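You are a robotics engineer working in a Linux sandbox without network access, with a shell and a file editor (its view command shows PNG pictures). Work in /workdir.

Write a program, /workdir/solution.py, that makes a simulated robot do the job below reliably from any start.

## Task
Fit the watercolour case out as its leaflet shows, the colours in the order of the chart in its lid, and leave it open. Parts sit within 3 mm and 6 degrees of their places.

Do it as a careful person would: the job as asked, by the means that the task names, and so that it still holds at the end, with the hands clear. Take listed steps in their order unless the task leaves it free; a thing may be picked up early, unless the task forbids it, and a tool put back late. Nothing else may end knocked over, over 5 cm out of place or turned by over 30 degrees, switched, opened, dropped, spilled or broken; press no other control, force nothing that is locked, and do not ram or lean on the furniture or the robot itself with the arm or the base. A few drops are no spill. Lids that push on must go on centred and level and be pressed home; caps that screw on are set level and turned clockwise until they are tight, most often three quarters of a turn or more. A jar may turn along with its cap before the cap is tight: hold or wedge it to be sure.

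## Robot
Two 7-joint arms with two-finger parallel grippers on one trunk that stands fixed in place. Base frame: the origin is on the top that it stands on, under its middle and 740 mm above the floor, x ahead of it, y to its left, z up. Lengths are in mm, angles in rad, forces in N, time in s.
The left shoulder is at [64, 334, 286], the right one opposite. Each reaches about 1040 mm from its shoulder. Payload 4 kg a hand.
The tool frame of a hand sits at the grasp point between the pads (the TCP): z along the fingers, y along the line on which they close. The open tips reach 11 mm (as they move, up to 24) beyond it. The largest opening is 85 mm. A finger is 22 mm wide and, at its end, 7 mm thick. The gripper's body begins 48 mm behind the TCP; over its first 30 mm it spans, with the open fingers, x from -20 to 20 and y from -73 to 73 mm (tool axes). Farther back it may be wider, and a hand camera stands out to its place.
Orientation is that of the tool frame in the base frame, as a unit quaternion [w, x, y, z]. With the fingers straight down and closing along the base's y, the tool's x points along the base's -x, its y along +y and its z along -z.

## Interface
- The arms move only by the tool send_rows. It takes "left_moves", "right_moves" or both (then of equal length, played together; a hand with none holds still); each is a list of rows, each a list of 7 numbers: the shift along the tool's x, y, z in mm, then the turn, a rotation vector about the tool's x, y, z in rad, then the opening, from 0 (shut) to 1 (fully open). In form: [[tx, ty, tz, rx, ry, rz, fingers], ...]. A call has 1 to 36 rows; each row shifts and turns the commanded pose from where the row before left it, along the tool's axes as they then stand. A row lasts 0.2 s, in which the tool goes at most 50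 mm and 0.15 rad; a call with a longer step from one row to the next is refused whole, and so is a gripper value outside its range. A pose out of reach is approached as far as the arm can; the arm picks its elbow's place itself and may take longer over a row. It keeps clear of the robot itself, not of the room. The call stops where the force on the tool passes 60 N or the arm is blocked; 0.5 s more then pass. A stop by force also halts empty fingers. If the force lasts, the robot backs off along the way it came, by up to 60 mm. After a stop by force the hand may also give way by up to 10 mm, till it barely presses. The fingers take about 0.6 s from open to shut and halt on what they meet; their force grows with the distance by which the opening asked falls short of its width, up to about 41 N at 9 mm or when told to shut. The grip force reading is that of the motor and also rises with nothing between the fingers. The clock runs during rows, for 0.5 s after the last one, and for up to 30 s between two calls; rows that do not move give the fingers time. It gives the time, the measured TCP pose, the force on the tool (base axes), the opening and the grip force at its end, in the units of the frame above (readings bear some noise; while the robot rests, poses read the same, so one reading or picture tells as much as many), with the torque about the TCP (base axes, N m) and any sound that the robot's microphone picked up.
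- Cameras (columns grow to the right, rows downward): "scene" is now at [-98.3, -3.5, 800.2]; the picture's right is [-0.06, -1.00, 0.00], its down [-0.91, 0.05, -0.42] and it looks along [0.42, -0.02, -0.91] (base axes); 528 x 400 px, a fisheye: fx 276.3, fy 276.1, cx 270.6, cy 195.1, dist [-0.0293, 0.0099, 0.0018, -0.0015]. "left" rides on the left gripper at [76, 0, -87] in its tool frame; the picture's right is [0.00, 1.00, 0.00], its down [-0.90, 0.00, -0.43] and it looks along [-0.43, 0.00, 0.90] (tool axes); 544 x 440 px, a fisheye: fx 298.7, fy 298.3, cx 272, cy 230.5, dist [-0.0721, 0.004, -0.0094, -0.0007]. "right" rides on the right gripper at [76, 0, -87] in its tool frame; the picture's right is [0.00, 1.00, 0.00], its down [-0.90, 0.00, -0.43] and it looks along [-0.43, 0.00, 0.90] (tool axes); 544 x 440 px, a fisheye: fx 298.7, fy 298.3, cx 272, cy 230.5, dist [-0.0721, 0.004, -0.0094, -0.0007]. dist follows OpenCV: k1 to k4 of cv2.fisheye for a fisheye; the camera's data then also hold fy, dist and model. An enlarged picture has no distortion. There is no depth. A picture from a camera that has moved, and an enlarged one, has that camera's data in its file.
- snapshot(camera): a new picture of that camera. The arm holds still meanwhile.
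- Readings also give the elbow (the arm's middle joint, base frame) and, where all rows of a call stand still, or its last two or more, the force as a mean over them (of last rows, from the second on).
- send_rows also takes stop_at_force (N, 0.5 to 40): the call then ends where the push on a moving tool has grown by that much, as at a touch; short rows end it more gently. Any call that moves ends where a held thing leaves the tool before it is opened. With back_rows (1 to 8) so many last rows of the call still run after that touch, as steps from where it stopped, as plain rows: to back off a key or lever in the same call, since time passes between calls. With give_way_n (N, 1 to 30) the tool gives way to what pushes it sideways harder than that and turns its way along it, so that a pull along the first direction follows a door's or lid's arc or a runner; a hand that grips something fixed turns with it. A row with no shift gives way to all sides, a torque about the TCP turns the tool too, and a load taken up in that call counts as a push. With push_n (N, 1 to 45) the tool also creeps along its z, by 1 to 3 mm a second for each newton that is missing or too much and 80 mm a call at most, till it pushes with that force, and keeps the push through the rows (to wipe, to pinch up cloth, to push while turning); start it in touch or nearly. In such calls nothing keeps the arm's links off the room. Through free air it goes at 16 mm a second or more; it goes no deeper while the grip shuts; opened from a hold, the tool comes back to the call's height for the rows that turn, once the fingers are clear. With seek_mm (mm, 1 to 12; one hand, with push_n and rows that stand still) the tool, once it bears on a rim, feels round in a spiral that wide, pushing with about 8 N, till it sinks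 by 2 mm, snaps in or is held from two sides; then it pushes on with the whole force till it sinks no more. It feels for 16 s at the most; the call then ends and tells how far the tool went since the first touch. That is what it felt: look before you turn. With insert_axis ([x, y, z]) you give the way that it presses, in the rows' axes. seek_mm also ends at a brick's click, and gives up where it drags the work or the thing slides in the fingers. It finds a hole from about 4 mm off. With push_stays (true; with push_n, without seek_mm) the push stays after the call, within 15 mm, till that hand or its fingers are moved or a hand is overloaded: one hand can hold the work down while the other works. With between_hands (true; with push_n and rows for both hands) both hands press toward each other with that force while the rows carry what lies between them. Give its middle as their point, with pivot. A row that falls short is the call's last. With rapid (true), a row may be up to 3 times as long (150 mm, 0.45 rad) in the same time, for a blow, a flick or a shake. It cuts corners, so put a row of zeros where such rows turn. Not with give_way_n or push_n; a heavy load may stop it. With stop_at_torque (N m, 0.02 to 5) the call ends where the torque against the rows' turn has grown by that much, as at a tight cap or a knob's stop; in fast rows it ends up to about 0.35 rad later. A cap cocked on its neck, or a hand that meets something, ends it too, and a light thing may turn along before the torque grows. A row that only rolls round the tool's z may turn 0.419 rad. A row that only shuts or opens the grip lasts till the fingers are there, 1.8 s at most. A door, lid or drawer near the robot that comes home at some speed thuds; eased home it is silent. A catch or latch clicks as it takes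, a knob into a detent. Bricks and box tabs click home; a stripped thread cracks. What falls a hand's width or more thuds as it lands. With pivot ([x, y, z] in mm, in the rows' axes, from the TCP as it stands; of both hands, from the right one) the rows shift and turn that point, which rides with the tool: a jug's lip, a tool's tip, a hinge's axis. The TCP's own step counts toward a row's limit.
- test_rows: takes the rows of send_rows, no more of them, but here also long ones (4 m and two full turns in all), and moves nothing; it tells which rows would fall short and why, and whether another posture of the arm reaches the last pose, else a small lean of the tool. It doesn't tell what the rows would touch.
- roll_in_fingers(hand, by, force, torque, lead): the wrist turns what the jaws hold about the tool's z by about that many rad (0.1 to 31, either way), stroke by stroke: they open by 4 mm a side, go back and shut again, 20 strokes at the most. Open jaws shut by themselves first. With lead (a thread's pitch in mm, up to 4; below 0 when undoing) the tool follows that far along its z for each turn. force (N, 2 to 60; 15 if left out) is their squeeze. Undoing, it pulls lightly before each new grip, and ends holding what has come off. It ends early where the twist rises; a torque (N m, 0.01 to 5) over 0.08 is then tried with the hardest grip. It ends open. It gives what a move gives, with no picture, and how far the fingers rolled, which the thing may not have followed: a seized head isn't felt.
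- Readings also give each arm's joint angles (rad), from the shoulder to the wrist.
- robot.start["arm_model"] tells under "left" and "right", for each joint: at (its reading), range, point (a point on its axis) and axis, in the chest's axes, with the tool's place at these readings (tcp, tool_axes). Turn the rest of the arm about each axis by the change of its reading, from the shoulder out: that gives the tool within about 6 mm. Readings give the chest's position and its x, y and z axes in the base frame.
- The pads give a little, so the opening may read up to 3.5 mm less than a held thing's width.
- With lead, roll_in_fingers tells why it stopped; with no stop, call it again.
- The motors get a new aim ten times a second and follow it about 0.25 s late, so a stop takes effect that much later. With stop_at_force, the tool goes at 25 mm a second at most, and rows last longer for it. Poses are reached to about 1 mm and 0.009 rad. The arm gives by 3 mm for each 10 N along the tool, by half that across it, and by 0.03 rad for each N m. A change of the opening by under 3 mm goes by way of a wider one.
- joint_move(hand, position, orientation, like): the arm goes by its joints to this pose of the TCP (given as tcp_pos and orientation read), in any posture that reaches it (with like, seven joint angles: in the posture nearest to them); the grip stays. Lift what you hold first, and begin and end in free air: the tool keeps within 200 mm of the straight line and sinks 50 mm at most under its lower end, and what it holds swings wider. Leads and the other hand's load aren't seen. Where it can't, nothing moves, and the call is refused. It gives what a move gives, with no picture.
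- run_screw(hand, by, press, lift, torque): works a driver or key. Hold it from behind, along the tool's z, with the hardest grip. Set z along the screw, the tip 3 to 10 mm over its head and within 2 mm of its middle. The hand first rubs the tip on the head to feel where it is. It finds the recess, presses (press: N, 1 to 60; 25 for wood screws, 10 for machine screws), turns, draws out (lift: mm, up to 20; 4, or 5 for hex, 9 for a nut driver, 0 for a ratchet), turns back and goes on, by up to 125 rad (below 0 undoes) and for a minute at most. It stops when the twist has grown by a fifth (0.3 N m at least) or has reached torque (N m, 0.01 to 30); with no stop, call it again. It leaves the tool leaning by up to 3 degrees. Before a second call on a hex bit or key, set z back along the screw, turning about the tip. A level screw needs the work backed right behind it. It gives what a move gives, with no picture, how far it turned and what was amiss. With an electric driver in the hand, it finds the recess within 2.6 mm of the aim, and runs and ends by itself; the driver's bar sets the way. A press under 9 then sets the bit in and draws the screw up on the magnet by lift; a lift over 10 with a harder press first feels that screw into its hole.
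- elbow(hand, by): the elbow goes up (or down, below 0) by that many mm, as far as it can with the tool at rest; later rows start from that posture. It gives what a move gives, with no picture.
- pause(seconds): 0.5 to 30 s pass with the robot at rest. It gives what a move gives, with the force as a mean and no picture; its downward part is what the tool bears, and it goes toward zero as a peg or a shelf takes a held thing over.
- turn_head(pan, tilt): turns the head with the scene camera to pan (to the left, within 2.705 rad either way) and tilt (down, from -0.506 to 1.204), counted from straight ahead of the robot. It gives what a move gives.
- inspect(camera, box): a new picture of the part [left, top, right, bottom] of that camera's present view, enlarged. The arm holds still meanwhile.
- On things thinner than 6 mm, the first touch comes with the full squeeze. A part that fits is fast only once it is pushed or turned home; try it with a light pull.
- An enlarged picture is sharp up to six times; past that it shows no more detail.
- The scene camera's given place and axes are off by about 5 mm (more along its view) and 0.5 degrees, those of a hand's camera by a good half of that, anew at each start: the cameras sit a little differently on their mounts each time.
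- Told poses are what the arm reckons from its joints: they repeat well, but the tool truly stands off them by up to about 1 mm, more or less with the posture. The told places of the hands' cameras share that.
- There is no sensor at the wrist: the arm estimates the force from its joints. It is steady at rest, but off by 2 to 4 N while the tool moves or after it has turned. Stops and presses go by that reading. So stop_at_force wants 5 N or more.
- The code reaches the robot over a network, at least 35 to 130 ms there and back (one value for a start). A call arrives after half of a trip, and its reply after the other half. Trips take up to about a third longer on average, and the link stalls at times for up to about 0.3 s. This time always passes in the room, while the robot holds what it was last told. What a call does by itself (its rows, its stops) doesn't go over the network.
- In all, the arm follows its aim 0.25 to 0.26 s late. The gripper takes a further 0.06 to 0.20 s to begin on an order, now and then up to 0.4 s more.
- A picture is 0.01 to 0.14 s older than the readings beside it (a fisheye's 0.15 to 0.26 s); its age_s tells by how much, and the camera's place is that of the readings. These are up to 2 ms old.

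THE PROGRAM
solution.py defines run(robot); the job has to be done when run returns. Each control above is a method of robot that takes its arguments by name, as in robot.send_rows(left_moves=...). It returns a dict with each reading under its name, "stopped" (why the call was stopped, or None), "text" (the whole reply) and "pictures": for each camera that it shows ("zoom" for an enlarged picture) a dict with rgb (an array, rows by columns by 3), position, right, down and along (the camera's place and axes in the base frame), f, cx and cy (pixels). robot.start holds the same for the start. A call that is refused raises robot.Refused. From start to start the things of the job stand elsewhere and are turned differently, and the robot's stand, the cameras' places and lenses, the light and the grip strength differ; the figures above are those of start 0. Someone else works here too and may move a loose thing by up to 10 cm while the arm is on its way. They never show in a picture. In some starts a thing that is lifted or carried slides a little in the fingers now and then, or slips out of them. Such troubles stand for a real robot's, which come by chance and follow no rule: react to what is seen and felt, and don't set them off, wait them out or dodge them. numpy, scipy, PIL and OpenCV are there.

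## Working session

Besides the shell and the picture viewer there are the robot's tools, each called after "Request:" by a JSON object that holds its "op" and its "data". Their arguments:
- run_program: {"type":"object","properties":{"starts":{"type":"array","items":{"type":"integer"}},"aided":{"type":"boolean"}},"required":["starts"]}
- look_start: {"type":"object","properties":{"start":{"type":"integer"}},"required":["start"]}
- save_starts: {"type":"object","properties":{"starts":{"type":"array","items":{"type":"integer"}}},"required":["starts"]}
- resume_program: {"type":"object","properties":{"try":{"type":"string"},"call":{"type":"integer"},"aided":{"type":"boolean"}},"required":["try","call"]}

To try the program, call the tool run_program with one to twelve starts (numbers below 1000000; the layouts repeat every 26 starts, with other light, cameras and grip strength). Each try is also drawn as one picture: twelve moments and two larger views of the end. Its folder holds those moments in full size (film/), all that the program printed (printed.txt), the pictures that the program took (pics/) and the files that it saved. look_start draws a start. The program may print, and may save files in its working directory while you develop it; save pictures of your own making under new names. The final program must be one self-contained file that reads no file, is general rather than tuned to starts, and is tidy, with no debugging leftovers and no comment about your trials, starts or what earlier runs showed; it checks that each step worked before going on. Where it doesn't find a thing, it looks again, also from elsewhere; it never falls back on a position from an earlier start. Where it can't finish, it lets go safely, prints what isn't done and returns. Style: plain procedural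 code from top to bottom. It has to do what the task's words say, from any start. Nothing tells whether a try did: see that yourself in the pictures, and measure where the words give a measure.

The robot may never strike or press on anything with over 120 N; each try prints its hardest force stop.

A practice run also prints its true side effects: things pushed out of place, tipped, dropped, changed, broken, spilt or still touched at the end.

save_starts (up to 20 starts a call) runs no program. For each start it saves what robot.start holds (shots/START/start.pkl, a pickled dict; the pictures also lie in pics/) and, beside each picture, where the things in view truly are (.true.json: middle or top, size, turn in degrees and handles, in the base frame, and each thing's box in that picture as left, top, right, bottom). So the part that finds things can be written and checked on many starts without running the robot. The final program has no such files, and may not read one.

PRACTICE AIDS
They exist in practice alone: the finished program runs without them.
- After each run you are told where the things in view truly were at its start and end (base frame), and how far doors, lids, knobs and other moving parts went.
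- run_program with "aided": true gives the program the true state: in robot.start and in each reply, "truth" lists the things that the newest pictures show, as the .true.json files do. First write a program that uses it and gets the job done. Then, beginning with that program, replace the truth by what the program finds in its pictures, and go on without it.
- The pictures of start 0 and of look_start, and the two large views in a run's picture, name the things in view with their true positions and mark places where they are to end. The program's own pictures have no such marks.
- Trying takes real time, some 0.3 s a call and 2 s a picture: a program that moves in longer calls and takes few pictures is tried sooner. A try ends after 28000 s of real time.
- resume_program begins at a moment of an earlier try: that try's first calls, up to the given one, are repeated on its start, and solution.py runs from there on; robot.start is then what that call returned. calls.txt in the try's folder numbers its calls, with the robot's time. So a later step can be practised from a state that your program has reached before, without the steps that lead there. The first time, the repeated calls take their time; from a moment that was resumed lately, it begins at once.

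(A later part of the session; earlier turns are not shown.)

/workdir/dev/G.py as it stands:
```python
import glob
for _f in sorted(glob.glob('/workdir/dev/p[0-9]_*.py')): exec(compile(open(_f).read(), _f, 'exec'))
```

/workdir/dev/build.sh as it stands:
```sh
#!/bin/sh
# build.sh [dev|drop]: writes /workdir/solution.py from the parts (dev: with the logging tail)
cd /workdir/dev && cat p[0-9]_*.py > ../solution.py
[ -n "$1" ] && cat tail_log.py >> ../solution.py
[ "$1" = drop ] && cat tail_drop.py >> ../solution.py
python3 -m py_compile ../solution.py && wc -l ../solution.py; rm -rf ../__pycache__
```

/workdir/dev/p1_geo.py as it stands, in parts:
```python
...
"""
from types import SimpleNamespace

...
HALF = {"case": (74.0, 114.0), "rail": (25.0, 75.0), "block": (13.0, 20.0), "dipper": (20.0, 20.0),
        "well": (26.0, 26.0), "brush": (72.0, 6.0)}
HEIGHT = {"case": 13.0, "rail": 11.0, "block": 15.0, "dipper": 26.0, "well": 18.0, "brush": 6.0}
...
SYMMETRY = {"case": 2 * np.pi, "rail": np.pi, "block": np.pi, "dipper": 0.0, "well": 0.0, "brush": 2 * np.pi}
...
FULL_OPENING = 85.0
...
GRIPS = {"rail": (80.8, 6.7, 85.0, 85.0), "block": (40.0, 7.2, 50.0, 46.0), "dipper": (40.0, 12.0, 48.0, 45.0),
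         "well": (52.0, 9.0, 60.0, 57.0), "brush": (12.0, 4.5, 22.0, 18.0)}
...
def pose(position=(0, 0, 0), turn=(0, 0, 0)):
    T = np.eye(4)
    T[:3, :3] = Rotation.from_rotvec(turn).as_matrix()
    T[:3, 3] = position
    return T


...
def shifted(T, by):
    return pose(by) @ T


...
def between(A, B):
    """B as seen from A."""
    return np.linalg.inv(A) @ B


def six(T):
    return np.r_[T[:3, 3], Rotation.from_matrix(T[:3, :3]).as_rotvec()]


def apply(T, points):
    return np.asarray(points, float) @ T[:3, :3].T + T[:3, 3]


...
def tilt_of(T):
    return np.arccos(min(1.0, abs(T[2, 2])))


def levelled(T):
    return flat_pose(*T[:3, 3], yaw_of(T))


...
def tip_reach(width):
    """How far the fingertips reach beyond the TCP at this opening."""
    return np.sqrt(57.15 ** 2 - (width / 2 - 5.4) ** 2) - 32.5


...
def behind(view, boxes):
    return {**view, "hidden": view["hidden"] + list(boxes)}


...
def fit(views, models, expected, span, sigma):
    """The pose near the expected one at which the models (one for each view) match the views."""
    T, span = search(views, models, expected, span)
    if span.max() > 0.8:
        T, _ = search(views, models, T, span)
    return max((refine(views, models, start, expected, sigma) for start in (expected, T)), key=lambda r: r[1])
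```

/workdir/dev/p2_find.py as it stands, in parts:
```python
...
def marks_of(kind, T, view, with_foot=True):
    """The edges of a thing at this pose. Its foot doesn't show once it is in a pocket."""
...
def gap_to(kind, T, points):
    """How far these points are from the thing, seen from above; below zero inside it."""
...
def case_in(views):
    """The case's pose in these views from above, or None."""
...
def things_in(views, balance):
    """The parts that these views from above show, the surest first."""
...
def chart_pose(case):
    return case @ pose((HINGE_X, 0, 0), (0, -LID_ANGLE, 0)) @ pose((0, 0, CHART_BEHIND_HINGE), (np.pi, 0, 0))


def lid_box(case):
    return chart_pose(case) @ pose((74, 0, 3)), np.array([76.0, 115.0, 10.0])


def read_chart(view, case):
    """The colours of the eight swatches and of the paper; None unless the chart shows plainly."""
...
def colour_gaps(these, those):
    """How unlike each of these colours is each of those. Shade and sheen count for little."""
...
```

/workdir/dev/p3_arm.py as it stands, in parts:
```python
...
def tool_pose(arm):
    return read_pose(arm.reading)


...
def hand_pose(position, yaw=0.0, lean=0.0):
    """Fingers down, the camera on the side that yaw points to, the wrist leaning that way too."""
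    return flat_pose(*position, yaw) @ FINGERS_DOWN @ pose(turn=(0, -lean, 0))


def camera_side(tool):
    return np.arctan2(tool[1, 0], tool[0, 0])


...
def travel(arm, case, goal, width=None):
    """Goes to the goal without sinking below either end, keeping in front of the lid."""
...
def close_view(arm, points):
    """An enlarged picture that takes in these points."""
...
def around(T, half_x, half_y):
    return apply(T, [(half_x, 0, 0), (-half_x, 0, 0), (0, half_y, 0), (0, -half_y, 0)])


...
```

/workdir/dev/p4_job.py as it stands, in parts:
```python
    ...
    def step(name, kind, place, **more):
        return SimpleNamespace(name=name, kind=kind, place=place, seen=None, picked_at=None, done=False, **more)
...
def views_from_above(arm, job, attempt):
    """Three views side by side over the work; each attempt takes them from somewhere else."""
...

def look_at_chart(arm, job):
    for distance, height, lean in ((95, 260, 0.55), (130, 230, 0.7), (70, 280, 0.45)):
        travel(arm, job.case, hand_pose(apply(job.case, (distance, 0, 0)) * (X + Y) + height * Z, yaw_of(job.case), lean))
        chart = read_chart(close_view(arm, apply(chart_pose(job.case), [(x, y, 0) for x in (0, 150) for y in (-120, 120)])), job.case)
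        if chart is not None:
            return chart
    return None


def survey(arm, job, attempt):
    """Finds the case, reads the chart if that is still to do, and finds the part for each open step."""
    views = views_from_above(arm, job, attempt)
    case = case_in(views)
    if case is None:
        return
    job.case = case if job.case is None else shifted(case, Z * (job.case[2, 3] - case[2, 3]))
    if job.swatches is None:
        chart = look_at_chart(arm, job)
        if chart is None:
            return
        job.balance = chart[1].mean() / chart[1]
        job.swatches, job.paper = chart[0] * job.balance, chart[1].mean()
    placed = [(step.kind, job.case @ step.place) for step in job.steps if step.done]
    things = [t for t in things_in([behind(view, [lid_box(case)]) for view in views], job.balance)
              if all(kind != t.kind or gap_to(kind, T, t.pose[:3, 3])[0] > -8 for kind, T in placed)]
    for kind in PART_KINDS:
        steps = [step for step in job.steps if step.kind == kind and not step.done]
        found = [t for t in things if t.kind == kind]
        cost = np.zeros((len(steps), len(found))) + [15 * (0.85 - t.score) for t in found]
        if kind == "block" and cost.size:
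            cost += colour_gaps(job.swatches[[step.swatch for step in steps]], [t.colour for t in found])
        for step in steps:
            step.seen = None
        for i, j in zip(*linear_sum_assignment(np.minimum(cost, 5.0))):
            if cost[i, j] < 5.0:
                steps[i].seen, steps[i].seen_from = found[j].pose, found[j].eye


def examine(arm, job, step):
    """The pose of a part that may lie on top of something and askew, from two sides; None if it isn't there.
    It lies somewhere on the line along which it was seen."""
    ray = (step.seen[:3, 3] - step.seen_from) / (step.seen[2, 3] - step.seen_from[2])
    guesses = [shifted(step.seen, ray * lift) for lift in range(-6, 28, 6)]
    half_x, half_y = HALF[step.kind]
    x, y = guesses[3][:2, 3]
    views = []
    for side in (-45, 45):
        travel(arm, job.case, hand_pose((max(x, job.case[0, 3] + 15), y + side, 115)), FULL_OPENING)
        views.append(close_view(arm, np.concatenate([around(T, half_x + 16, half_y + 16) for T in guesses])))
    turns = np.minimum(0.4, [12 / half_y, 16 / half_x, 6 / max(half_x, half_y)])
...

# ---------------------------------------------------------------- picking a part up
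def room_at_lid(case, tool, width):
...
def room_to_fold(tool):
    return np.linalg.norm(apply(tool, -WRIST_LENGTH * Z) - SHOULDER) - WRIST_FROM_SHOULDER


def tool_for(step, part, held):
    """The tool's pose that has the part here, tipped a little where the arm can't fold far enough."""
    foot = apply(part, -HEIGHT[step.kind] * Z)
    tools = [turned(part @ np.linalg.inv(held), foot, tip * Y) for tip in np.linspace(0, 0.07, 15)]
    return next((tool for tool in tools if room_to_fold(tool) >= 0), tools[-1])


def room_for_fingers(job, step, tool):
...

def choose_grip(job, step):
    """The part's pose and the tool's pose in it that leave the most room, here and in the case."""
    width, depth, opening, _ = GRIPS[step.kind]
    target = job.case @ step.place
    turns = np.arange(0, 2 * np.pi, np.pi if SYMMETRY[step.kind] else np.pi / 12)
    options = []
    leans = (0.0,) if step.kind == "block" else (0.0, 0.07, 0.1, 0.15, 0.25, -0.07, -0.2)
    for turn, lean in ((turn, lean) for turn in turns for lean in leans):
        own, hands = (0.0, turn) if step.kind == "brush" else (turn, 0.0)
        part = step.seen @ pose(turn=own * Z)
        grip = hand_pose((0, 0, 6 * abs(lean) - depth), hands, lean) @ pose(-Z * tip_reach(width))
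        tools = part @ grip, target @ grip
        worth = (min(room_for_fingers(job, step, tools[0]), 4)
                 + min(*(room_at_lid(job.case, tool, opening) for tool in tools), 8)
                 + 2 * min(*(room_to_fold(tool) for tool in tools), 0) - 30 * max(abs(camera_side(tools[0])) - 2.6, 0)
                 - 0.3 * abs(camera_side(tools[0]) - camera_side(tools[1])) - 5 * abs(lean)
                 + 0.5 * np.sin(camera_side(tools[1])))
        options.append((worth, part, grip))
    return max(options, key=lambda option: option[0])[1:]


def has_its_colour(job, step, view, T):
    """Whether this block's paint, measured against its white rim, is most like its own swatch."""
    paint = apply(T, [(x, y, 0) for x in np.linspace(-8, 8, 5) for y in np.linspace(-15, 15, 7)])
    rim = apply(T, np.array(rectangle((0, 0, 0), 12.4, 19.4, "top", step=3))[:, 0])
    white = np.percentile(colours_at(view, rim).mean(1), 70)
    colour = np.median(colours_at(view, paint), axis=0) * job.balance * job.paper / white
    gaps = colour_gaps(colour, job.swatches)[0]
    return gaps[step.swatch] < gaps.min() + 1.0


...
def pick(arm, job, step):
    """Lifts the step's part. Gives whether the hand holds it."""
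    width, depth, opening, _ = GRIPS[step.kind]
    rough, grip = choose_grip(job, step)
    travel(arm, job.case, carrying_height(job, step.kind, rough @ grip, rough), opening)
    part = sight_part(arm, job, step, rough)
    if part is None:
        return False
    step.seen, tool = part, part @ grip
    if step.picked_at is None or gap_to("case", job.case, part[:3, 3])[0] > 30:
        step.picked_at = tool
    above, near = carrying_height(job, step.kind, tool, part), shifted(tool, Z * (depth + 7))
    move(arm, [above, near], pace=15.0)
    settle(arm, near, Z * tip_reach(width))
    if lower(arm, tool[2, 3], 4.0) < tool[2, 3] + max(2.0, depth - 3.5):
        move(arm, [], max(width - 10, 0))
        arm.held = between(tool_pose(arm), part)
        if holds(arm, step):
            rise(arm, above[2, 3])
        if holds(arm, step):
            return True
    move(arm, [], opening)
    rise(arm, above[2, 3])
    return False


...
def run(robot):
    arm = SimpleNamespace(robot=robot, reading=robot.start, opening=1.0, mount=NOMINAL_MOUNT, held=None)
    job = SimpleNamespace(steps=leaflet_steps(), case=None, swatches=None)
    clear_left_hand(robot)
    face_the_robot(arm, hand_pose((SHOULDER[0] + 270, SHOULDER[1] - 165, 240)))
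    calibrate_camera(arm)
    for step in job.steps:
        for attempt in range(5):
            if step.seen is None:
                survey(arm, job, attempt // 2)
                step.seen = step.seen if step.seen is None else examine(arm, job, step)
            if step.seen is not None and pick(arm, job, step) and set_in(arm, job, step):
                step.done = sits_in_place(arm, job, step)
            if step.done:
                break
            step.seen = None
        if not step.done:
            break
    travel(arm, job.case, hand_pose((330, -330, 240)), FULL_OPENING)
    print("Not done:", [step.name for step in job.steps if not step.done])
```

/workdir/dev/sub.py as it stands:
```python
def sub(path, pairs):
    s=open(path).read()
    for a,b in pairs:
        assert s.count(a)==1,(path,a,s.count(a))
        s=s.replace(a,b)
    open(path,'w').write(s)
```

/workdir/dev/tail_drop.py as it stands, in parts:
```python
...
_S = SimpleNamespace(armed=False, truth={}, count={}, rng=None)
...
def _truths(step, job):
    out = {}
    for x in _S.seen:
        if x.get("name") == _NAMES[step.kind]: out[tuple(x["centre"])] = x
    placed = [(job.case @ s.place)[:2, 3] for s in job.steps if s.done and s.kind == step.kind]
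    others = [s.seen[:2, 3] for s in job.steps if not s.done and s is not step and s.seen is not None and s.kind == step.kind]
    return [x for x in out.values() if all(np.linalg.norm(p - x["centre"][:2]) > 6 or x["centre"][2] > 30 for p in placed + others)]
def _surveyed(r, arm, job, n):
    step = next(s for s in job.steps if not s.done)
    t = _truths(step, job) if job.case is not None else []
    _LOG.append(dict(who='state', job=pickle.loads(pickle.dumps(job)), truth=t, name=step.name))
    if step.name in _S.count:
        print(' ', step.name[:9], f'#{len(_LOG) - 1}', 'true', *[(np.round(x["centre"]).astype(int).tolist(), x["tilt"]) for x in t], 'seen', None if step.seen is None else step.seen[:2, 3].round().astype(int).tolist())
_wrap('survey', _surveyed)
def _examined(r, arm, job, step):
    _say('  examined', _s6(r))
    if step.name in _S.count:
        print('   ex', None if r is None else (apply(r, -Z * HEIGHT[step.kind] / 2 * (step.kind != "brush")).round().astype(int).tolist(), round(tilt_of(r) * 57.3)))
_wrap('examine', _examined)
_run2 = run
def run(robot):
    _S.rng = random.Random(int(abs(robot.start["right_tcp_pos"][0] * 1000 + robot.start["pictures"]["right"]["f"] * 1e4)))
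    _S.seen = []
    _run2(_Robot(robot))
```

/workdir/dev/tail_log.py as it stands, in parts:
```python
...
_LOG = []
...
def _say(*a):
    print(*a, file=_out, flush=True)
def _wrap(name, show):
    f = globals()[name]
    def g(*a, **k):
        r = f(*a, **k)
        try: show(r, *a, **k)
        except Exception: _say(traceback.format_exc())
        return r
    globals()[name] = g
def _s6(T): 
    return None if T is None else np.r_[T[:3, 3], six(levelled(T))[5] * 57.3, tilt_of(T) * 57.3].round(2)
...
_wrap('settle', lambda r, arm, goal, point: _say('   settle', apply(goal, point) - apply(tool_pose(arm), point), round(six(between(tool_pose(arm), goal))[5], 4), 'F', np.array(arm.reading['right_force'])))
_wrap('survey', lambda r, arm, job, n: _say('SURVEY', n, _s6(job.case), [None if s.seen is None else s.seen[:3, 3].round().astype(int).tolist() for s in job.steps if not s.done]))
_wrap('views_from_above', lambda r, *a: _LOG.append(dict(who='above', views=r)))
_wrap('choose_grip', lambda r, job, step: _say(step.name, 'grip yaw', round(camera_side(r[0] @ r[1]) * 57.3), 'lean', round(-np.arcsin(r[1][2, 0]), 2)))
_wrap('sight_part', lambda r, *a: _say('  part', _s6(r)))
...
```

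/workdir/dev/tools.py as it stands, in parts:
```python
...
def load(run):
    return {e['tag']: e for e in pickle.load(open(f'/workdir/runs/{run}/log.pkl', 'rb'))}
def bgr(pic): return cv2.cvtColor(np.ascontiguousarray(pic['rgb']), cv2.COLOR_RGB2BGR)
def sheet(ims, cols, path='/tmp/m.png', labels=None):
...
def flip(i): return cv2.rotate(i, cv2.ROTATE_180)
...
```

Request:
{"op": "run_program", "data": {"starts": [0,1,4,5], "aided": true}}

```text
start 0: the program ran to its end; ended at 142 s after 92 calls; force stops 0; side effects: none; picture: runs/026_start0/film.png
truly, at the start (base frame, mm): pan rail middle [466.0, -425.0, 15.0], turned 90.0 degrees; pan rail middle [466.0, -235.0, 15.0], turned 90.0 degrees; watercolour block middle [391.0, -80.0, 17.0], turned 90.0 degrees; watercolour block middle [311.0, -500.0, 17.0], turned 96.0 degrees; watercolour block middle [311.0, -160.0, 17.0], turned 85.0 degrees; watercolour block middle [391.0, -580.0, 17.0], turned 88.0 degrees; watercolour block middle [311.0, -580.0, 17.0], turned 97.0 degrees; watercolour block middle [391.0, -160.0, 17.0], turned 86.0 degrees; watercolour block middle [391.0, -500.0, 17.0], turned 86.0 degrees; watercolour block middle [311.0, -80.0, 17.0], turned 97.0 degrees; mixing well middle [231.0, -160.0, 18.0], turned 90.0 degrees; brass dipper middle [231.0, -80.0, 22.0], turned 90.0 degrees; travel brush middle [236.0, -545.0, 23.0], turned 90.0 degrees; painting t-shirt middle [362.0, -774.0, 38.0], its own corners (two of the hem, then the upper outer ends) [[370.0, -854.0, 6.0], [359.0, -782.0, 5.0], [460.0, -725.0, 5.0], [286.0, -829.0, 5.0]], the middle of its top edge [386.0, -686.0, 12.0], 20% lying open; basket middle [371.0, -778.0, 35.0], turned 0.0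 degrees; paint box board middle [351.0, -330.0, 13.0], turned 90.0 degrees
truly, at the end (base frame, mm): pan rail middle [278.0, -357.0, 21.0], turned 90.0 degrees; pan rail middle [354.0, -358.0, 21.0], turned 90.0 degrees; watercolour block middle [347.0, -344.0, 36.0], turned 13.0 degrees; watercolour block middle [311.0, -500.0, 17.0], turned 96.0 degrees; watercolour block middle [311.0, -160.0, 17.0], turned 85.0 degrees; watercolour block middle [391.0, -580.0, 17.0], turned 88.0 degrees; watercolour block middle [311.0, -580.0, 17.0], turned 97.0 degrees; watercolour block middle [391.0, -160.0, 17.0], turned 86.0 degrees; watercolour block middle [391.0, -500.0, 17.0], turned 86.0 degrees; watercolour block middle [311.0, -80.0, 17.0], turned 97.0 degrees; mixing well middle [231.0, -160.0, 18.0], turned 90.0 degrees; brass dipper middle [231.0, -80.0, 22.0], turned 90.0 degrees; travel brush middle [236.0, -545.0, 23.0], turned 90.0 degrees; watercolour case lid middle [204.0, -329.0, 88.0], turned to 105.0 degrees (shut 0.0, open 105.0); watercolour case middle [316.0, -329.0, 22.0], turned 90.0 degrees; paint box board middle [351.0, -330.0, 13.0], turned 90.0 degrees
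truly, parts that move: watercolour case lid turns from 0 (shut) to 105 (open) degrees: 105 at the start, 105 to 105 on the way, 105 at the end
  colour 1  #26 true ([347, -344, 36], 88) seen None
  colour 1  #29 true ([347, -344, 36], 88) seen None
  colour 1  #32 true ([347, -344, 36], 88) seen None
  colour 1  #35 true ([347, -344, 36], 88) seen None
Not done: ['colour 1 of the chart', 'colour 2 of the chart', 'colour 3 of the chart', 'colour 4 of the chart', 'colour 5 of the chart', 'colour 6 of the chart', 'colour 7 of the chart', 'colour 8 of the chart', 'dipper', 'well', 'brush']

start 1: the program ran to its end; ended at 231 s after 157 calls; force stops 0; side effects: none; picture: runs/026_start1/film.png
truly, at the start (base frame, mm): pan rail middle [466.0, -425.0, 15.0], turned 90.0 degrees; pan rail middle [466.0, -235.0, 15.0], turned 90.0 degrees; watercolour block middle [391.0, -80.0, 17.0], turned 90.0 degrees; watercolour block middle [311.0, -500.0, 17.0], turned 96.0 degrees; watercolour block middle [311.0, -160.0, 17.0], turned 85.0 degrees; watercolour block middle [391.0, -580.0, 17.0], turned 88.0 degrees; watercolour block middle [311.0, -580.0, 17.0], turned 97.0 degrees; watercolour block middle [391.0, -160.0, 17.0], turned 86.0 degrees; watercolour block middle [391.0, -500.0, 17.0], turned 86.0 degrees; watercolour block middle [311.0, -80.0, 17.0], turned 97.0 degrees; mixing well middle [231.0, -160.0, 18.0], turned 90.0 degrees; brass dipper middle [231.0, -80.0, 22.0], turned 90.0 degrees; travel brush middle [235.0, -545.0, 23.0], turned 90.0 degrees; watercolour case lid middle [204.0, -330.0, 89.0], turned to 105.0 degrees (shut 0.0, open 105.0); paint box board middle [351.0, -330.0, 13.0], turned 90.0 degrees; watercolour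 case middle [316.0, -330.0, 22.0], turned 90.0 degrees
truly, at the end (base frame, mm): pan rail middle [276.0, -359.0, 21.0], turned 90.0 degrees; pan rail middle [354.0, -360.0, 21.0], turned 90.0 degrees; watercolour block middle [279.0, -413.0, 30.0], turned 87.0 degrees; watercolour block middle [311.0, -500.0, 17.0], turned 96.0 degrees; watercolour block middle [311.0, -160.0, 17.0], turned 85.0 degrees; watercolour block middle [391.0, -580.0, 17.0], turned 88.0 degrees; watercolour block middle [311.0, -580.0, 17.0], turned 97.0 degrees; watercolour block middle [391.0, -160.0, 17.0], turned 86.0 degrees; watercolour block middle [391.0, -500.0, 17.0], turned 86.0 degrees; watercolour block middle [311.0, -80.0, 17.0], turned 97.0 degrees; mixing well middle [231.0, -160.0, 18.0], turned 90.0 degrees; brass dipper middle [231.0, -80.0, 22.0], turned 90.0 degrees; travel brush middle [235.0, -545.0, 23.0], turned 90.0 degrees; watercolour case lid middle [203.0, -330.0, 88.0], turned to 105.0 degrees (shut 0.0, open 105.0); watercolour case middle [315.0, -330.0, 22.0], turned 90.0 degrees; paint box board middle [351.0, -330.0, 13.0], turned 90.0 degrees
truly, parts that move: watercolour case lid turns from 0 (shut) to 105 (open) degrees: 105 at the start, 105 to 105 on the way, 105 at the end
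  colour 1  #26 true ([279, -413, 30], 12) seen [270, -409]
   ex ([278, -414, 29], 12)
pick failed colour 1 of the chart 131.5
  colour 1  #36 true ([279, -413, 30], 12) seen [273, -413]
   ex ([279, -413, 30], 12)
pick failed colour 1 of the chart 162.4
  colour 1  #46 true ([279, -413, 30], 12) seen [271, -413]
   ex ([279, -413, 30], 12)
pick failed colour 1 of the chart 194.6
  colour 1  #56 true ([279, -413, 30], 12) seen [270, -411]
   ex ([279, -413, 30], 12)
pick failed colour 1 of the chart 227.7
Not done: ['colour 1 of the chart', 'colour 2 of the chart', 'colour 3 of the chart', 'colour 4 of the chart', 'colour 5 of the chart', 'colour 6 of the chart', 'colour 7 of the chart', 'colour 8 of the chart', 'dipper', 'well', 'brush']

start 4: the program ran to its end; ended at 222 s after 149 calls; force stops 0; side effects: none; picture: runs/026_start4/film.png
truly, at the start (base frame, mm): pan rail middle [466.0, -375.0, 15.0], turned 90.0 degrees; pan rail middle [466.0, -185.0, 15.0], turned 90.0 degrees; watercolour block middle [391.0, -30.0, 17.0], turned 90.0 degrees; watercolour block middle [311.0, -450.0, 17.0], turned 96.0 degrees; watercolour block middle [311.0, -110.0, 17.0], turned 85.0 degrees; watercolour block middle [391.0, -530.0, 17.0], turned 88.0 degrees; watercolour block middle [311.0, -530.0, 17.0], turned 97.0 degrees; watercolour block middle [391.0, -110.0, 17.0], turned 86.0 degrees; watercolour block middle [391.0, -450.0, 17.0], turned 86.0 degrees; watercolour block middle [311.0, -30.0, 17.0], turned 97.0 degrees; mixing well middle [231.0, -110.0, 18.0], turned 90.0 degrees; brass dipper middle [231.0, -30.0, 22.0], turned 90.0 degrees; travel brush middle [236.0, -495.0, 23.0], turned 90.0 degrees; empty paint tube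 middle [261.0, 148.0, 45.0], turned 90.0 degrees; watercolour case lid middle [204.0, -280.0, 89.0], turned to 105.0 degrees (shut 0.0, open 105.0); watercolour case middle [316.0, -280.0, 22.0], turned 90.0 degrees
truly, at the end (base frame, mm): pan rail middle [279.0, -308.0, 24.0], turned 90.0 degrees; pan rail middle [466.0, -184.0, 15.0], turned 90.0 degrees; watercolour block middle [391.0, -30.0, 17.0], turned 90.0 degrees; watercolour block middle [311.0, -450.0, 17.0], turned 96.0 degrees; watercolour block middle [311.0, -110.0, 17.0], turned 85.0 degrees; watercolour block middle [391.0, -530.0, 17.0], turned 88.0 degrees; watercolour block middle [311.0, -530.0, 17.0], turned 97.0 degrees; watercolour block middle [391.0, -110.0, 17.0], turned 86.0 degrees; watercolour block middle [391.0, -450.0, 17.0], turned 86.0 degrees; watercolour block middle [311.0, -30.0, 17.0], turned 97.0 degrees; mixing well middle [231.0, -110.0, 18.0], turned 90.0 degrees; brass dipper middle [231.0, -30.0, 22.0], turned 90.0 degrees; travel brush middle [236.0, -495.0, 23.0], turned 90.0 degrees; watercolour case lid middle [204.0, -280.0, 89.0], turned to 105.0 degrees (shut 0.0, open 105.0); watercolour case middle [316.0, -280.0, 22.0], turned 90.0 degrees; paint box board middle [351.0, -280.0, 13.0], turned 90.0 degrees
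truly, parts that move: watercolour case lid turns from 0 (shut) to 105 (open) degrees: 105 at the start, 105 to 105 on the way, 105 at the end
  rail by t #14 true ([466, -185, 15], 0) seen [465, -186]
   ex ([467, -185, 15], 0)
set_in failed rail by the hinge 81.2
  rail by t #28 true ([278, -309, 53], 0) ([279, -309, 53], 5) ([466, -185, 15], 0) seen [467, -184]
   ex ([467, -184, 15], 0)
set_in failed rail by the hinge 127.3
  rail by t #42 true ([277, -310, 56], 0) ([279, -315, 56], 3) ([465, -184, 15], 0) seen [468, -183]
   ex ([466, -183, 15], 0)
set_in failed rail by the hinge 171.8
  rail by t #56 true ([279, -310, 57], 0) ([276, -307, 57], 4) ([466, -184, 15], 0) seen [466, -185]
   ex ([467, -184, 15], 0)
set_in failed rail by the hinge 218.8
Not done: ['rail by the hinge', 'front rail', 'colour 1 of the chart', 'colour 2 of the chart', 'colour 3 of the chart', 'colour 4 of the chart', 'colour 5 of the chart', 'colour 6 of the chart', 'colour 7 of the chart', 'colour 8 of the chart', 'dipper', 'well', 'brush']

start 5: the program ran to its end; ended at 692 s after 519 calls; force stops 0; side effects: none; picture: runs/026_start5/film.png
truly, at the start (base frame, mm): pan rail middle [466.0, -425.0, 15.0], turned 90.0 degrees; pan rail middle [466.0, -235.0, 15.0], turned 90.0 degrees; watercolour block middle [391.0, -80.0, 17.0], turned 90.0 degrees; watercolour block middle [311.0, -500.0, 17.0], turned 96.0 degrees; watercolour block middle [311.0, -160.0, 17.0], turned 85.0 degrees; watercolour block middle [391.0, -580.0, 17.0], turned 88.0 degrees; watercolour block middle [311.0, -580.0, 17.0], turned 97.0 degrees; watercolour block middle [391.0, -160.0, 17.0], turned 86.0 degrees; watercolour block middle [391.0, -500.0, 17.0], turned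 86.0 degrees; watercolour block middle [311.0, -80.0, 17.0], turned 97.0 degrees; mixing well middle [231.0, -160.0, 18.0], turned 90.0 degrees; brass dipper middle [231.0, -80.0, 22.0], turned 90.0 degrees; travel brush middle [235.0, -545.0, 23.0], turned 90.0 degrees; paint box board middle [351.0, -330.0, 13.0], turned 90.0 degrees; watercolour case middle [316.0, -330.0, 22.0], turned 90.0 degrees; painting t-shirt middle [362.0, -774.0, 38.0], its own corners (two of the hem, then the upper outer ends) [[370.0, -854.0, 6.0], [358.0, -782.0, 5.0], [460.0, -725.0, 5.0], [286.0, -829.0, 5.0]], the middle of its top edge [386.0, -687.0, 12.0], 20% lying open
truly, at the end (base frame, mm): pan rail middle [356.0, -359.0, 21.0], turned 90.0 degrees; pan rail middle [278.0, -358.0, 21.0], turned 90.0 degrees; watercolour block middle [278.0, -412.0, 27.0], turned 90.0 degrees; watercolour block middle [277.0, -376.0, 27.0], turned 90.0 degrees; watercolour block middle [278.0, -339.0, 27.0], turned 90.0 degrees; watercolour block middle [278.0, -304.0, 27.0], turned 90.0 degrees; watercolour block middle [356.0, -413.0, 27.0], turned 90.0 degrees; watercolour block middle [357.0, -378.0, 27.0], turned 90.0 degrees; watercolour block middle [356.0, -341.0, 27.0], turned 90.0 degrees; watercolour block middle [356.0, -305.0, 27.0], turned 90.0 degrees; mixing well middle [353.0, -249.0, 24.0], turned 95.0 degrees; brass dipper middle [281.0, -249.0, 28.0], turned 90.0 degrees; travel brush middle [318.0, -359.0, 32.0], turned 90.0 degrees; watercolour case lid middle [205.0, -329.0, 88.0], turned to 105.0 degrees (shut 0.0, open 105.0); watercolour case middle [317.0, -330.0, 22.0], turned 90.0 degrees; paint box board middle [351.0, -330.0, 13.0], turned 90.0 degrees
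truly, parts that move: watercolour case lid turns from 0 (shut) to 105 (open) degrees: 105 at the start, 105 to 105 on the way, 105 at the end
pick failed rail by the hinge 27.4
  rail by t #24 true ([466, -235, 15], 0) seen [468, -235]
   ex ([466, -235, 14], 0)
pick failed front rail 102.5
  front rai #50 true ([404, -387, 23], 21) seen [404, -389]
   ex ([404, -388, 24], 21)
  colour 1  #66 true ([351, -329, 34], 0) seen [349, -341]
   ex ([352, -329, 34], 0)
  colour 2  #84 true ([306, -377, 33], 12) seen [300, -380]
   ex ([306, -377, 34], 11)
  colour 5  #118 true ([346, -460, 17], 0) seen [347, -458]
   ex ([346, -460, 17], 0)
  colour 7  #144 true ([367, -390, 42], 0) seen [364, -397]
   ex ([367, -390, 42], 0)
  colour 8  #162 true ([355, -306, 27], 0) seen [355, -312]
   ex ([356, -306, 27], 0)
  dipper #180 true ([327, -101, 22], 0) seen [329, -102]
   ex ([327, -101, 22], 0)
  well #196 true ([333, -165, 18], 0) seen [333, -167]
   ex ([333, -165, 19], 0)
  brush #212 true ([327, -502, 21], 16) seen [329, -500]
   ex ([327, -501, 18], 8)
Not done: []
```

```bash
cd /workdir/dev; sed -n '/DROP/,$p' ../runs/026_start1/trace.txt | sed -n '1,24p' | cut -c1-170; python3 - <<'EOF'
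from tools import *
import G
ims=[]
for run,k,pt in (('026_start0',26,(347,-344,36)),('026_start1',26,(279,-413,30)),('026_start4',14,(279,-308,24))):
    L=pickle.load(open(f'/workdir/runs/{run}/log.pkl','rb'))
    j=max(i for i in range(k) if L[i]['who']=='above')
    ims.append(flip(bgr(L[j]['views'][1])))
    job=L[k]['job']
    th=G.things_in([G.behind(v,[G.lid_box(job.case)]) for v in L[j]['views']],job.balance)
    print(run,[(t.kind,round(float(t.score),2),t.pose[:2,3].round().tolist()) for t in th if G.gap_to('case',job.case,t.pose[:3,3])[0]<20])
sheet(ims,3)
EOF
```

```text
DROP at row 13 of 14
  set_in False
   fit#25 case_in share 0.81 d [-0.31 -0.68 -0.46 -0.07  0.16 -0.03]
SURVEY 0 [ 315.15 -330.47   21.12   -0.03    0.  ] [[270, -409, 24], [312, -501, 24], [312, -162, 24], [389, -580, 24], [310, -580, 24], [392, -162, 24], [390, -499, 24],
   fit#27 examine share 0.38 d [ -6.03 -11.1    9.1   29.67   0.85  -1.83]
   fit#28 examine share 0.43 d [-3.85 -9.25  4.57 25.28  3.94  1.55]
   fit#29 examine share 0.86 d [ -2.8   -3.9    6.48 -11.96   0.29  -3.61]
   fit#30 examine share 0.86 d [ -0.54  -1.24   0.49 -11.97   0.29  -3.61]
   fit#31 examine share 0.47 d [ 0.09 -0.2   0.65 -2.18  5.49 -0.73]
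   fit#32 examine share 0.42 d [ 0.74  0.66 -0.35  5.38  7.56  2.93]
  examined [ 276.48 -413.65   36.48   87.53   11.96]
colour 1 of the chart grip yaw 88 lean -0.0
   fit#33 sight_part share 0.89 d [ 0.5  -0.14  0.34 -0.01 -0.    0.27]
  part [ 276.57 -413.16   36.84   87.8    11.97]
   settle [-43.49   0.68 -12.39] -0.0026 F [ 1.3 -0.8 -1.3]
   move lower t 129.8 stopped None guard tcp [ 318.7 -413.9   68.2] F [0.  0.5 1.4] w 50.5 []
   lowered to 52.1 short by 16.1
   move pick t 131.5 stopped None  tcp [ 318.5 -414.    84.5] F [0.8 0.1 0.7] w 50.5 []
   fit#35 case_in share 0.76 d [ 0.31  0.28 -0.18  0.05  0.11 -0.11]
SURVEY 1 [ 315.9  -330.1    21.12   -0.11    0.  ] [[273, -413, 24], [312, -501, 24], [311, -160, 24], [392, -579, 24], [312, -581, 24], [390, -160, 24], [392, -499, 24],
   fit#37 examine share 0.42 d [ 2.58 -8.7   7.81 30.93 -2.49  2.39]
   fit#38 examine share 0.44 d [ 2.24 -6.96  5.37 23.19  6.01  7.8 ]
   fit#39 examine share 0.48 d [-0.27 -3.67  5.9   0.46 -2.26  0.13]
   fit#40 examine share 0.52 d [-0.45  0.33  1.59 -4.31 -1.54  1.05]
026_start0 [('rail', 0.72, [278.0, -353.0]), ('block', 0.68, [317.0, -297.0]), ('rail', 0.66, [356.0, -358.0]), ('block', 0.62, [319.0, -415.0]), ('block', 0.62, [317.0, -371.0]), ('block', 0.59, [317.0, -335.0]), ('block', 0.57, [283.0, -245.0])]
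026_start1 [('block', 0.86, [270.0, -409.0]), ('rail', 0.76, [274.0, -357.0]), ('rail', 0.7, [355.0, -360.0]), ('block', 0.67, [317.0, -299.0]), ('block', 0.64, [317.0, -337.0]), ('block', 0.57, [312.0, -381.0]), ('block', 0.57, [316.0, -429.0])]
026_start4 [('rail', 0.71, [278.0, -309.0]), ('block', 0.62, [321.0, -373.0])]
```

View /tmp/m.png

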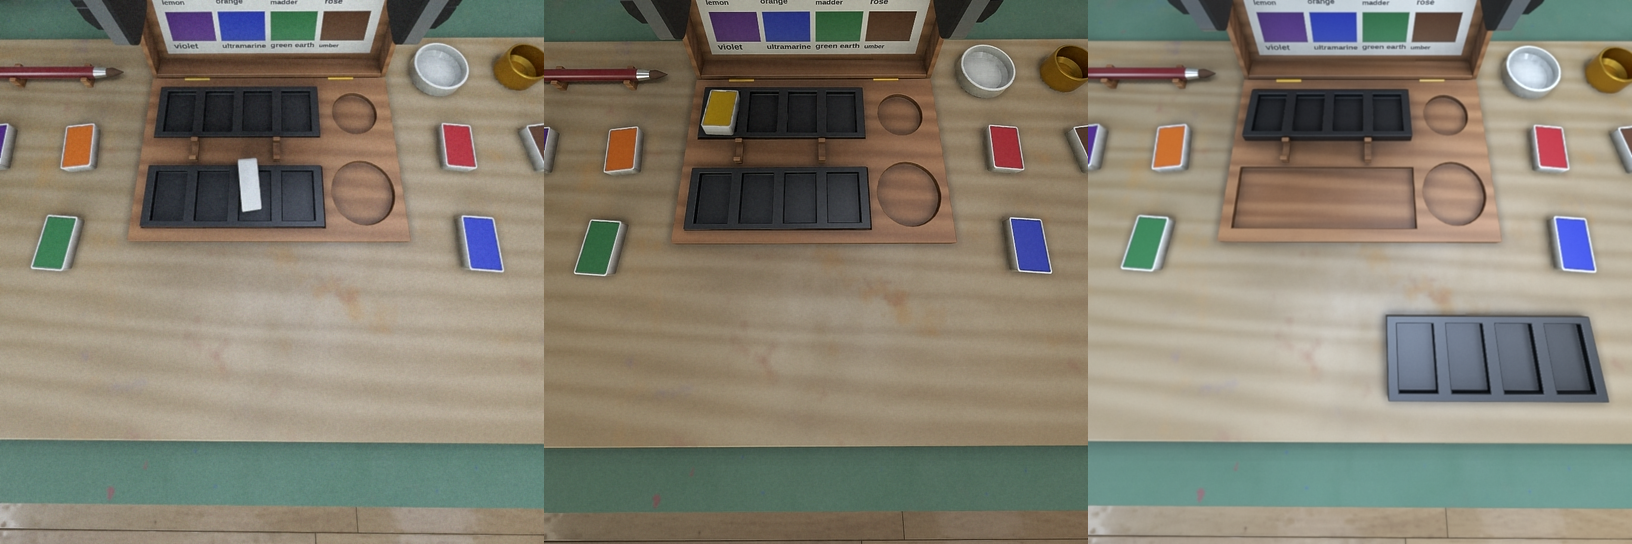

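```bash
cd /workdir/dev; cat > _e.py <<'EOF'
from sub import sub
s=open('p4_job.py').read()
a=s.index('def survey(arm'); b=s.index('# ---------------------------------------------------------------- picking a part up')
s=s[:a]+'''def survey(arm, job, attempt):
    """Finds the case and reads the chart, if that is still to do. Gives the parts that lie loose."""
    views = views_from_above(arm, job, attempt)
    case = case_in(views)
    if case is None:
        return []
    job.case = case if job.case is None else shifted(case, Z * (job.case[2, 3] - case[2, 3]))
    if job.swatches is None and not look_at_chart(arm, job):
        return []
    placed = [(step.kind, job.case @ step.place) for step in job.steps if step.done]
    return [thing for thing in things_in([behind(view, [lid_box(case)]) for view in views], job.balance)
            if all(kind != thing.kind or gap_to(kind, T, thing.pose[:3, 3])[0] > -6 for kind, T in placed)]


def doubt(job, step, thing):
    """How little this thing looks like the step's part; from 5 on it is no match."""
    if thing.kind != step.kind:
        return 5.0
    unlike = colour_gaps(job.swatches[step.swatch], thing.colour)[0, 0] if step.kind == "block" else 0.0
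    return min(5.0, 15 * (0.85 - thing.score) + unlike)


def examine(arm, job, thing):
    """The pose of a part that may lie on top of something and askew, from two sides; None if it isn't there.
    It lies somewhere on the line along which it was seen."""
    ray = (thing.pose[:3, 3] - thing.eye) / (thing.pose[2, 3] - thing.eye[2])
    guesses = [shifted(thing.pose, ray * lift) for lift in range(-6, 28, 6)]
    half_x, half_y = HALF[thing.kind]
    x, y = guesses[3][:2, 3]
    views = []
    for side in (-45, 45):
        travel(arm, job.case, hand_pose((max(x, job.case[0, 3] + 15), y + side, 115)), FULL_OPENING)
        views.append(close_view(arm, np.concatenate([around(T, half_x + 16, half_y + 16) for T in guesses])))
    turns = np.minimum(0.45, [20 / half_y, 22 / half_x, 6 / max(half_x, half_y)])
    turns *= [thing.kind != "brush", True, SYMMETRY[thing.kind] > 0]
    fits = [fit(views, [marks_of(thing.kind, T, view, False) for view in views], T, (6, 6, 3, *turns),
                (5, 5, 5, *(turns + 1e-3))) for T in guesses]
    part, share = max(fits, key=lambda result: result[1])
    if share < 0.58:
        return None
    return part if tilt_of(part) > 0.04 else levelled(part)


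def find_parts(arm, job, step, attempt):
    """Shares the loose parts out among the open steps, and makes sure of this step's own.
    A rail that lies on the case is in the way, so it is taken first."""
    things = survey(arm, job, attempt)
    steps = [step] + [other for other in job.steps if other is not step and not other.done]
    doubts = np.array([[doubt(job, s, thing) for thing in things] for s in steps])
    if step.kind == "rail":
        doubts[0] -= [3.0 * (t.kind == "rail" and gap_to("case", job.case, t.pose[:3, 3])[0] < 20) for t in things]
    chosen = {i: j for i, j in zip(*linear_sum_assignment(doubts)) if doubts[i, j] < 5}
    for i, other in enumerate(steps):
        other.seen = things[chosen[i]].pose if i in chosen else None
    spare = [j for j in np.argsort(doubts[0]) if doubts[0, j] < 5 and j not in chosen.values()]
    for j in ([chosen[0]] if 0 in chosen else []) + spare[:2]:
        step.seen = examine(arm, job, things[j])
        if step.seen is not None:
            return


'''+s[b:]
a=s.index('def look_at_chart'); b=s.index('def survey(arm')
s=s[:a]+'''def look_at_chart(arm, job):
    """Notes the chart's colours, with the paper as white. Gives whether it could read them."""
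    corners = apply(chart_pose(job.case), [(x, y, 0) for x in (0, 150) for y in (-120, 120)])
    for distance, height, lean in ((95, 240, 0.55), (130, 210, 0.7), (70, 260, 0.45)):
        travel(arm, job.case, job.case @ hand_pose((distance, 0, height), lean=lean))
        chart = read_chart(close_view(arm, corners), job.case)
        if chart is not None:
            swatches, paper = chart
            job.balance, job.paper = paper.mean() / paper, paper.mean()
            job.swatches = swatches * job.balance
            return True
    return False


'''+s[b:]
a=s.index('def choose_grip'); b=s.index('def has_its_colour')
s=s[:a]+'''def choose_grip(job, step):
    """The grip that leaves the most room, here and in the case. Gives the part's pose, which may be any
    that looks the same, the tool's pose in it, and the part's pose in the closed fingers."""
    width, depth, opening, _ = GRIPS[step.kind]
    turns = np.arange(0, 2 * np.pi, np.pi if SYMMETRY[step.kind] else np.pi / 12)
    leans = (0.0,) if step.kind == "block" else (0.0, 0.07, 0.1, 0.15, 0.25, -0.07, -0.2)
    options = []
    for turn, lean, righted in product(turns, leans, (0.0, 0.5, 1.0) if tilt_of(step.seen) > 0.04 else (0.0,)):
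        own, hands = (0.0, turn) if step.kind == "brush" else (turn, 0.0)
        part = step.seen @ pose(turn=own * Z)
        stance = part @ pose(turn=righted * six(between(part, levelled(part)))[3:])
        held = np.linalg.inv(hand_pose((0, 0, 6 * abs(lean) - depth), hands, lean) @ pose(-Z * tip_reach(width)))
        tools = tool_for(step, stance, held), job.case @ step.place @ np.linalg.inv(held)
        worth = (min(room_for_fingers(job, step, tools[0]), 4)
                 + min(*(room_at_lid(job.case, tool, opening) for tool in tools), 8)
                 + 2 * min(*(room_to_fold(tool) for tool in tools), 0) + 5 * min(room_to_fold(tools[0]), 0)
                 - 30 * max(abs(camera_side(tools[0])) - 2.6, 0)
                 - 0.3 * abs(camera_side(tools[0]) - camera_side(tools[1])) + 0.5 * np.sin(camera_side(tools[1]))
                 - 5 * abs(lean) - 15 * tilt_of(between(part, tools[0] @ held)))
        options.append((worth, part, between(part, tools[0]), held))
    return max(options, key=lambda option: option[0])[1:]


'''+s[b:]
open('p4_job.py','w').write(s)
sub('p4_job.py',[('rough, grip = choose_grip','rough, grip, held = choose_grip'),
('arm.held = between(tool_pose(arm), part)','arm.held = between(tool_pose(arm), tool @ held)'),
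('''                survey(arm, job, attempt // 2)
                step.seen = step.seen if step.seen is None else examine(arm, job, step)
''','''                find_parts(arm, job, step, attempt // 2)
''')])
sub('p1_geo.py',[('from types import','from itertools import product\nfrom types import')])
sub('tail_log.py',[("_wrap('survey', lambda r, arm, job, n:","_wrap('find_parts', lambda r, arm, job, step, n:"),("'lean', round(-np.arcsin(r[1][2, 0]), 2))","'lean', round(-np.arcsin(r[2][0, 2]), 2), 'off', round(tilt_of(r[1] @ r[2]), 2))")])
s=open('tail_drop.py').read()
a=s.index('def _surveyed'); b=s.index('_run2 = run')
s=s[:a]+'''def _surveyed(r, arm, job, n):
    _S.truth_now = list(_S.seen); _S.seen = []
    _LOG.append(dict(who='state', job=pickle.loads(pickle.dumps(job)), truth=_S.truth_now, things=r))
    _S.state = len(_LOG) - 1
_wrap('survey', _surveyed)
_survey = survey
def survey(*a):
    _S.seen = []
    return _survey(*a)
def _found(r, arm, job, step, n):
    if step.name not in _S.count: return
    _S.seen = _S.truth_now; T = step.seen
    print(' ', step.name[:9], f'#{_S.state}', *[(np.round(x["centre"]).astype(int).tolist(), x["tilt"]) for x in _truths(step, job)], '->',
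          None if T is None else (apply(T, -Z * HEIGHT[step.kind] / 2 * (step.kind != "brush")).round().astype(int).tolist(), round(tilt_of(T) * 57.3)))
_wrap('find_parts', _found)
_wrap('examine', lambda r, *a: _say('  examined', _s6(r)))
'''+s[b:]
open('tail_drop.py','w').write(s)
EOF
python3 _e.py; ./build.sh drop; cat > _t.py <<'EOF'
from tools import *
import G,time
L=pickle.load(open('/workdir/runs/026_start5/log.pkl','rb'))
job=[e for e in L if e['who']=='state'][0]['job']
for st in job.steps:
    t=time.time(); p,g,h=G.choose_grip(job,st); tl=job.case@st.place@np.linalg.inv(h)
    print(st.name,round(G.camera_side(p@g)*57.3),round(G.camera_side(tl)*57.3),round(-np.arcsin(h[0,2]),2),round(G.tilt_of(g@h),2),'fold',round(G.room_to_fold(p@g)),round(G.room_to_fold(tl)),'lid',round(G.room_at_lid(job.case,p@g,G.GRIPS[st.kind][2])),round(G.room_at_lid(job.case,tl,G.GRIPS[st.kind][2])),round(time.time()-t,1))
print(np.linalg.solve(G.hand_pose((0,0,0),0,0.1),np.eye(4))[0,2])
EOF
python3 _t.py
```

```text
1113 ../solution.py
rail by the hinge 0 0 0.07 0.0 fold 193 2 lid 197 20 0.0
front rail 0 0 -0.0 0.0 fold 172 55 lid 190 86 0.0
colour 1 of the chart 91 90 -0.0 0.0 fold 172 -2 lid 111 -10 0.0
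colour 2 of the chart 91 90 -0.0 0.0 fold 63 -12 lid 34 -10 0.0
colour 3 of the chart 85 90 -0.0 0.0 fold 64 -16 lid 40 -10 0.0
colour 4 of the chart 91 90 -0.0 0.0 fold 174 -15 lid 115 -10 0.0
colour 5 of the chart 91 90 -0.0 0.0 fold 114 69 lid 64 54 0.0
colour 6 of the chart 85 90 -0.0 0.0 fold 130 61 lid 84 54 0.0
colour 7 of the chart 85 90 -0.0 0.0 fold 131 58 lid 84 54 0.0
colour 8 of the chart 91 90 -0.0 0.0 fold 113 58 lid 81 54 0.0
dipper 0 0 0.07 0.0 fold 78 20 lid 60 26 0.2
well 60 90 -0.0 0.0 fold 3 63 lid 9 50 0.3
brush -91 -90 -0.0 0.0 fold 39 22 lid 46 18 0.0
-0.09983341664682814
```

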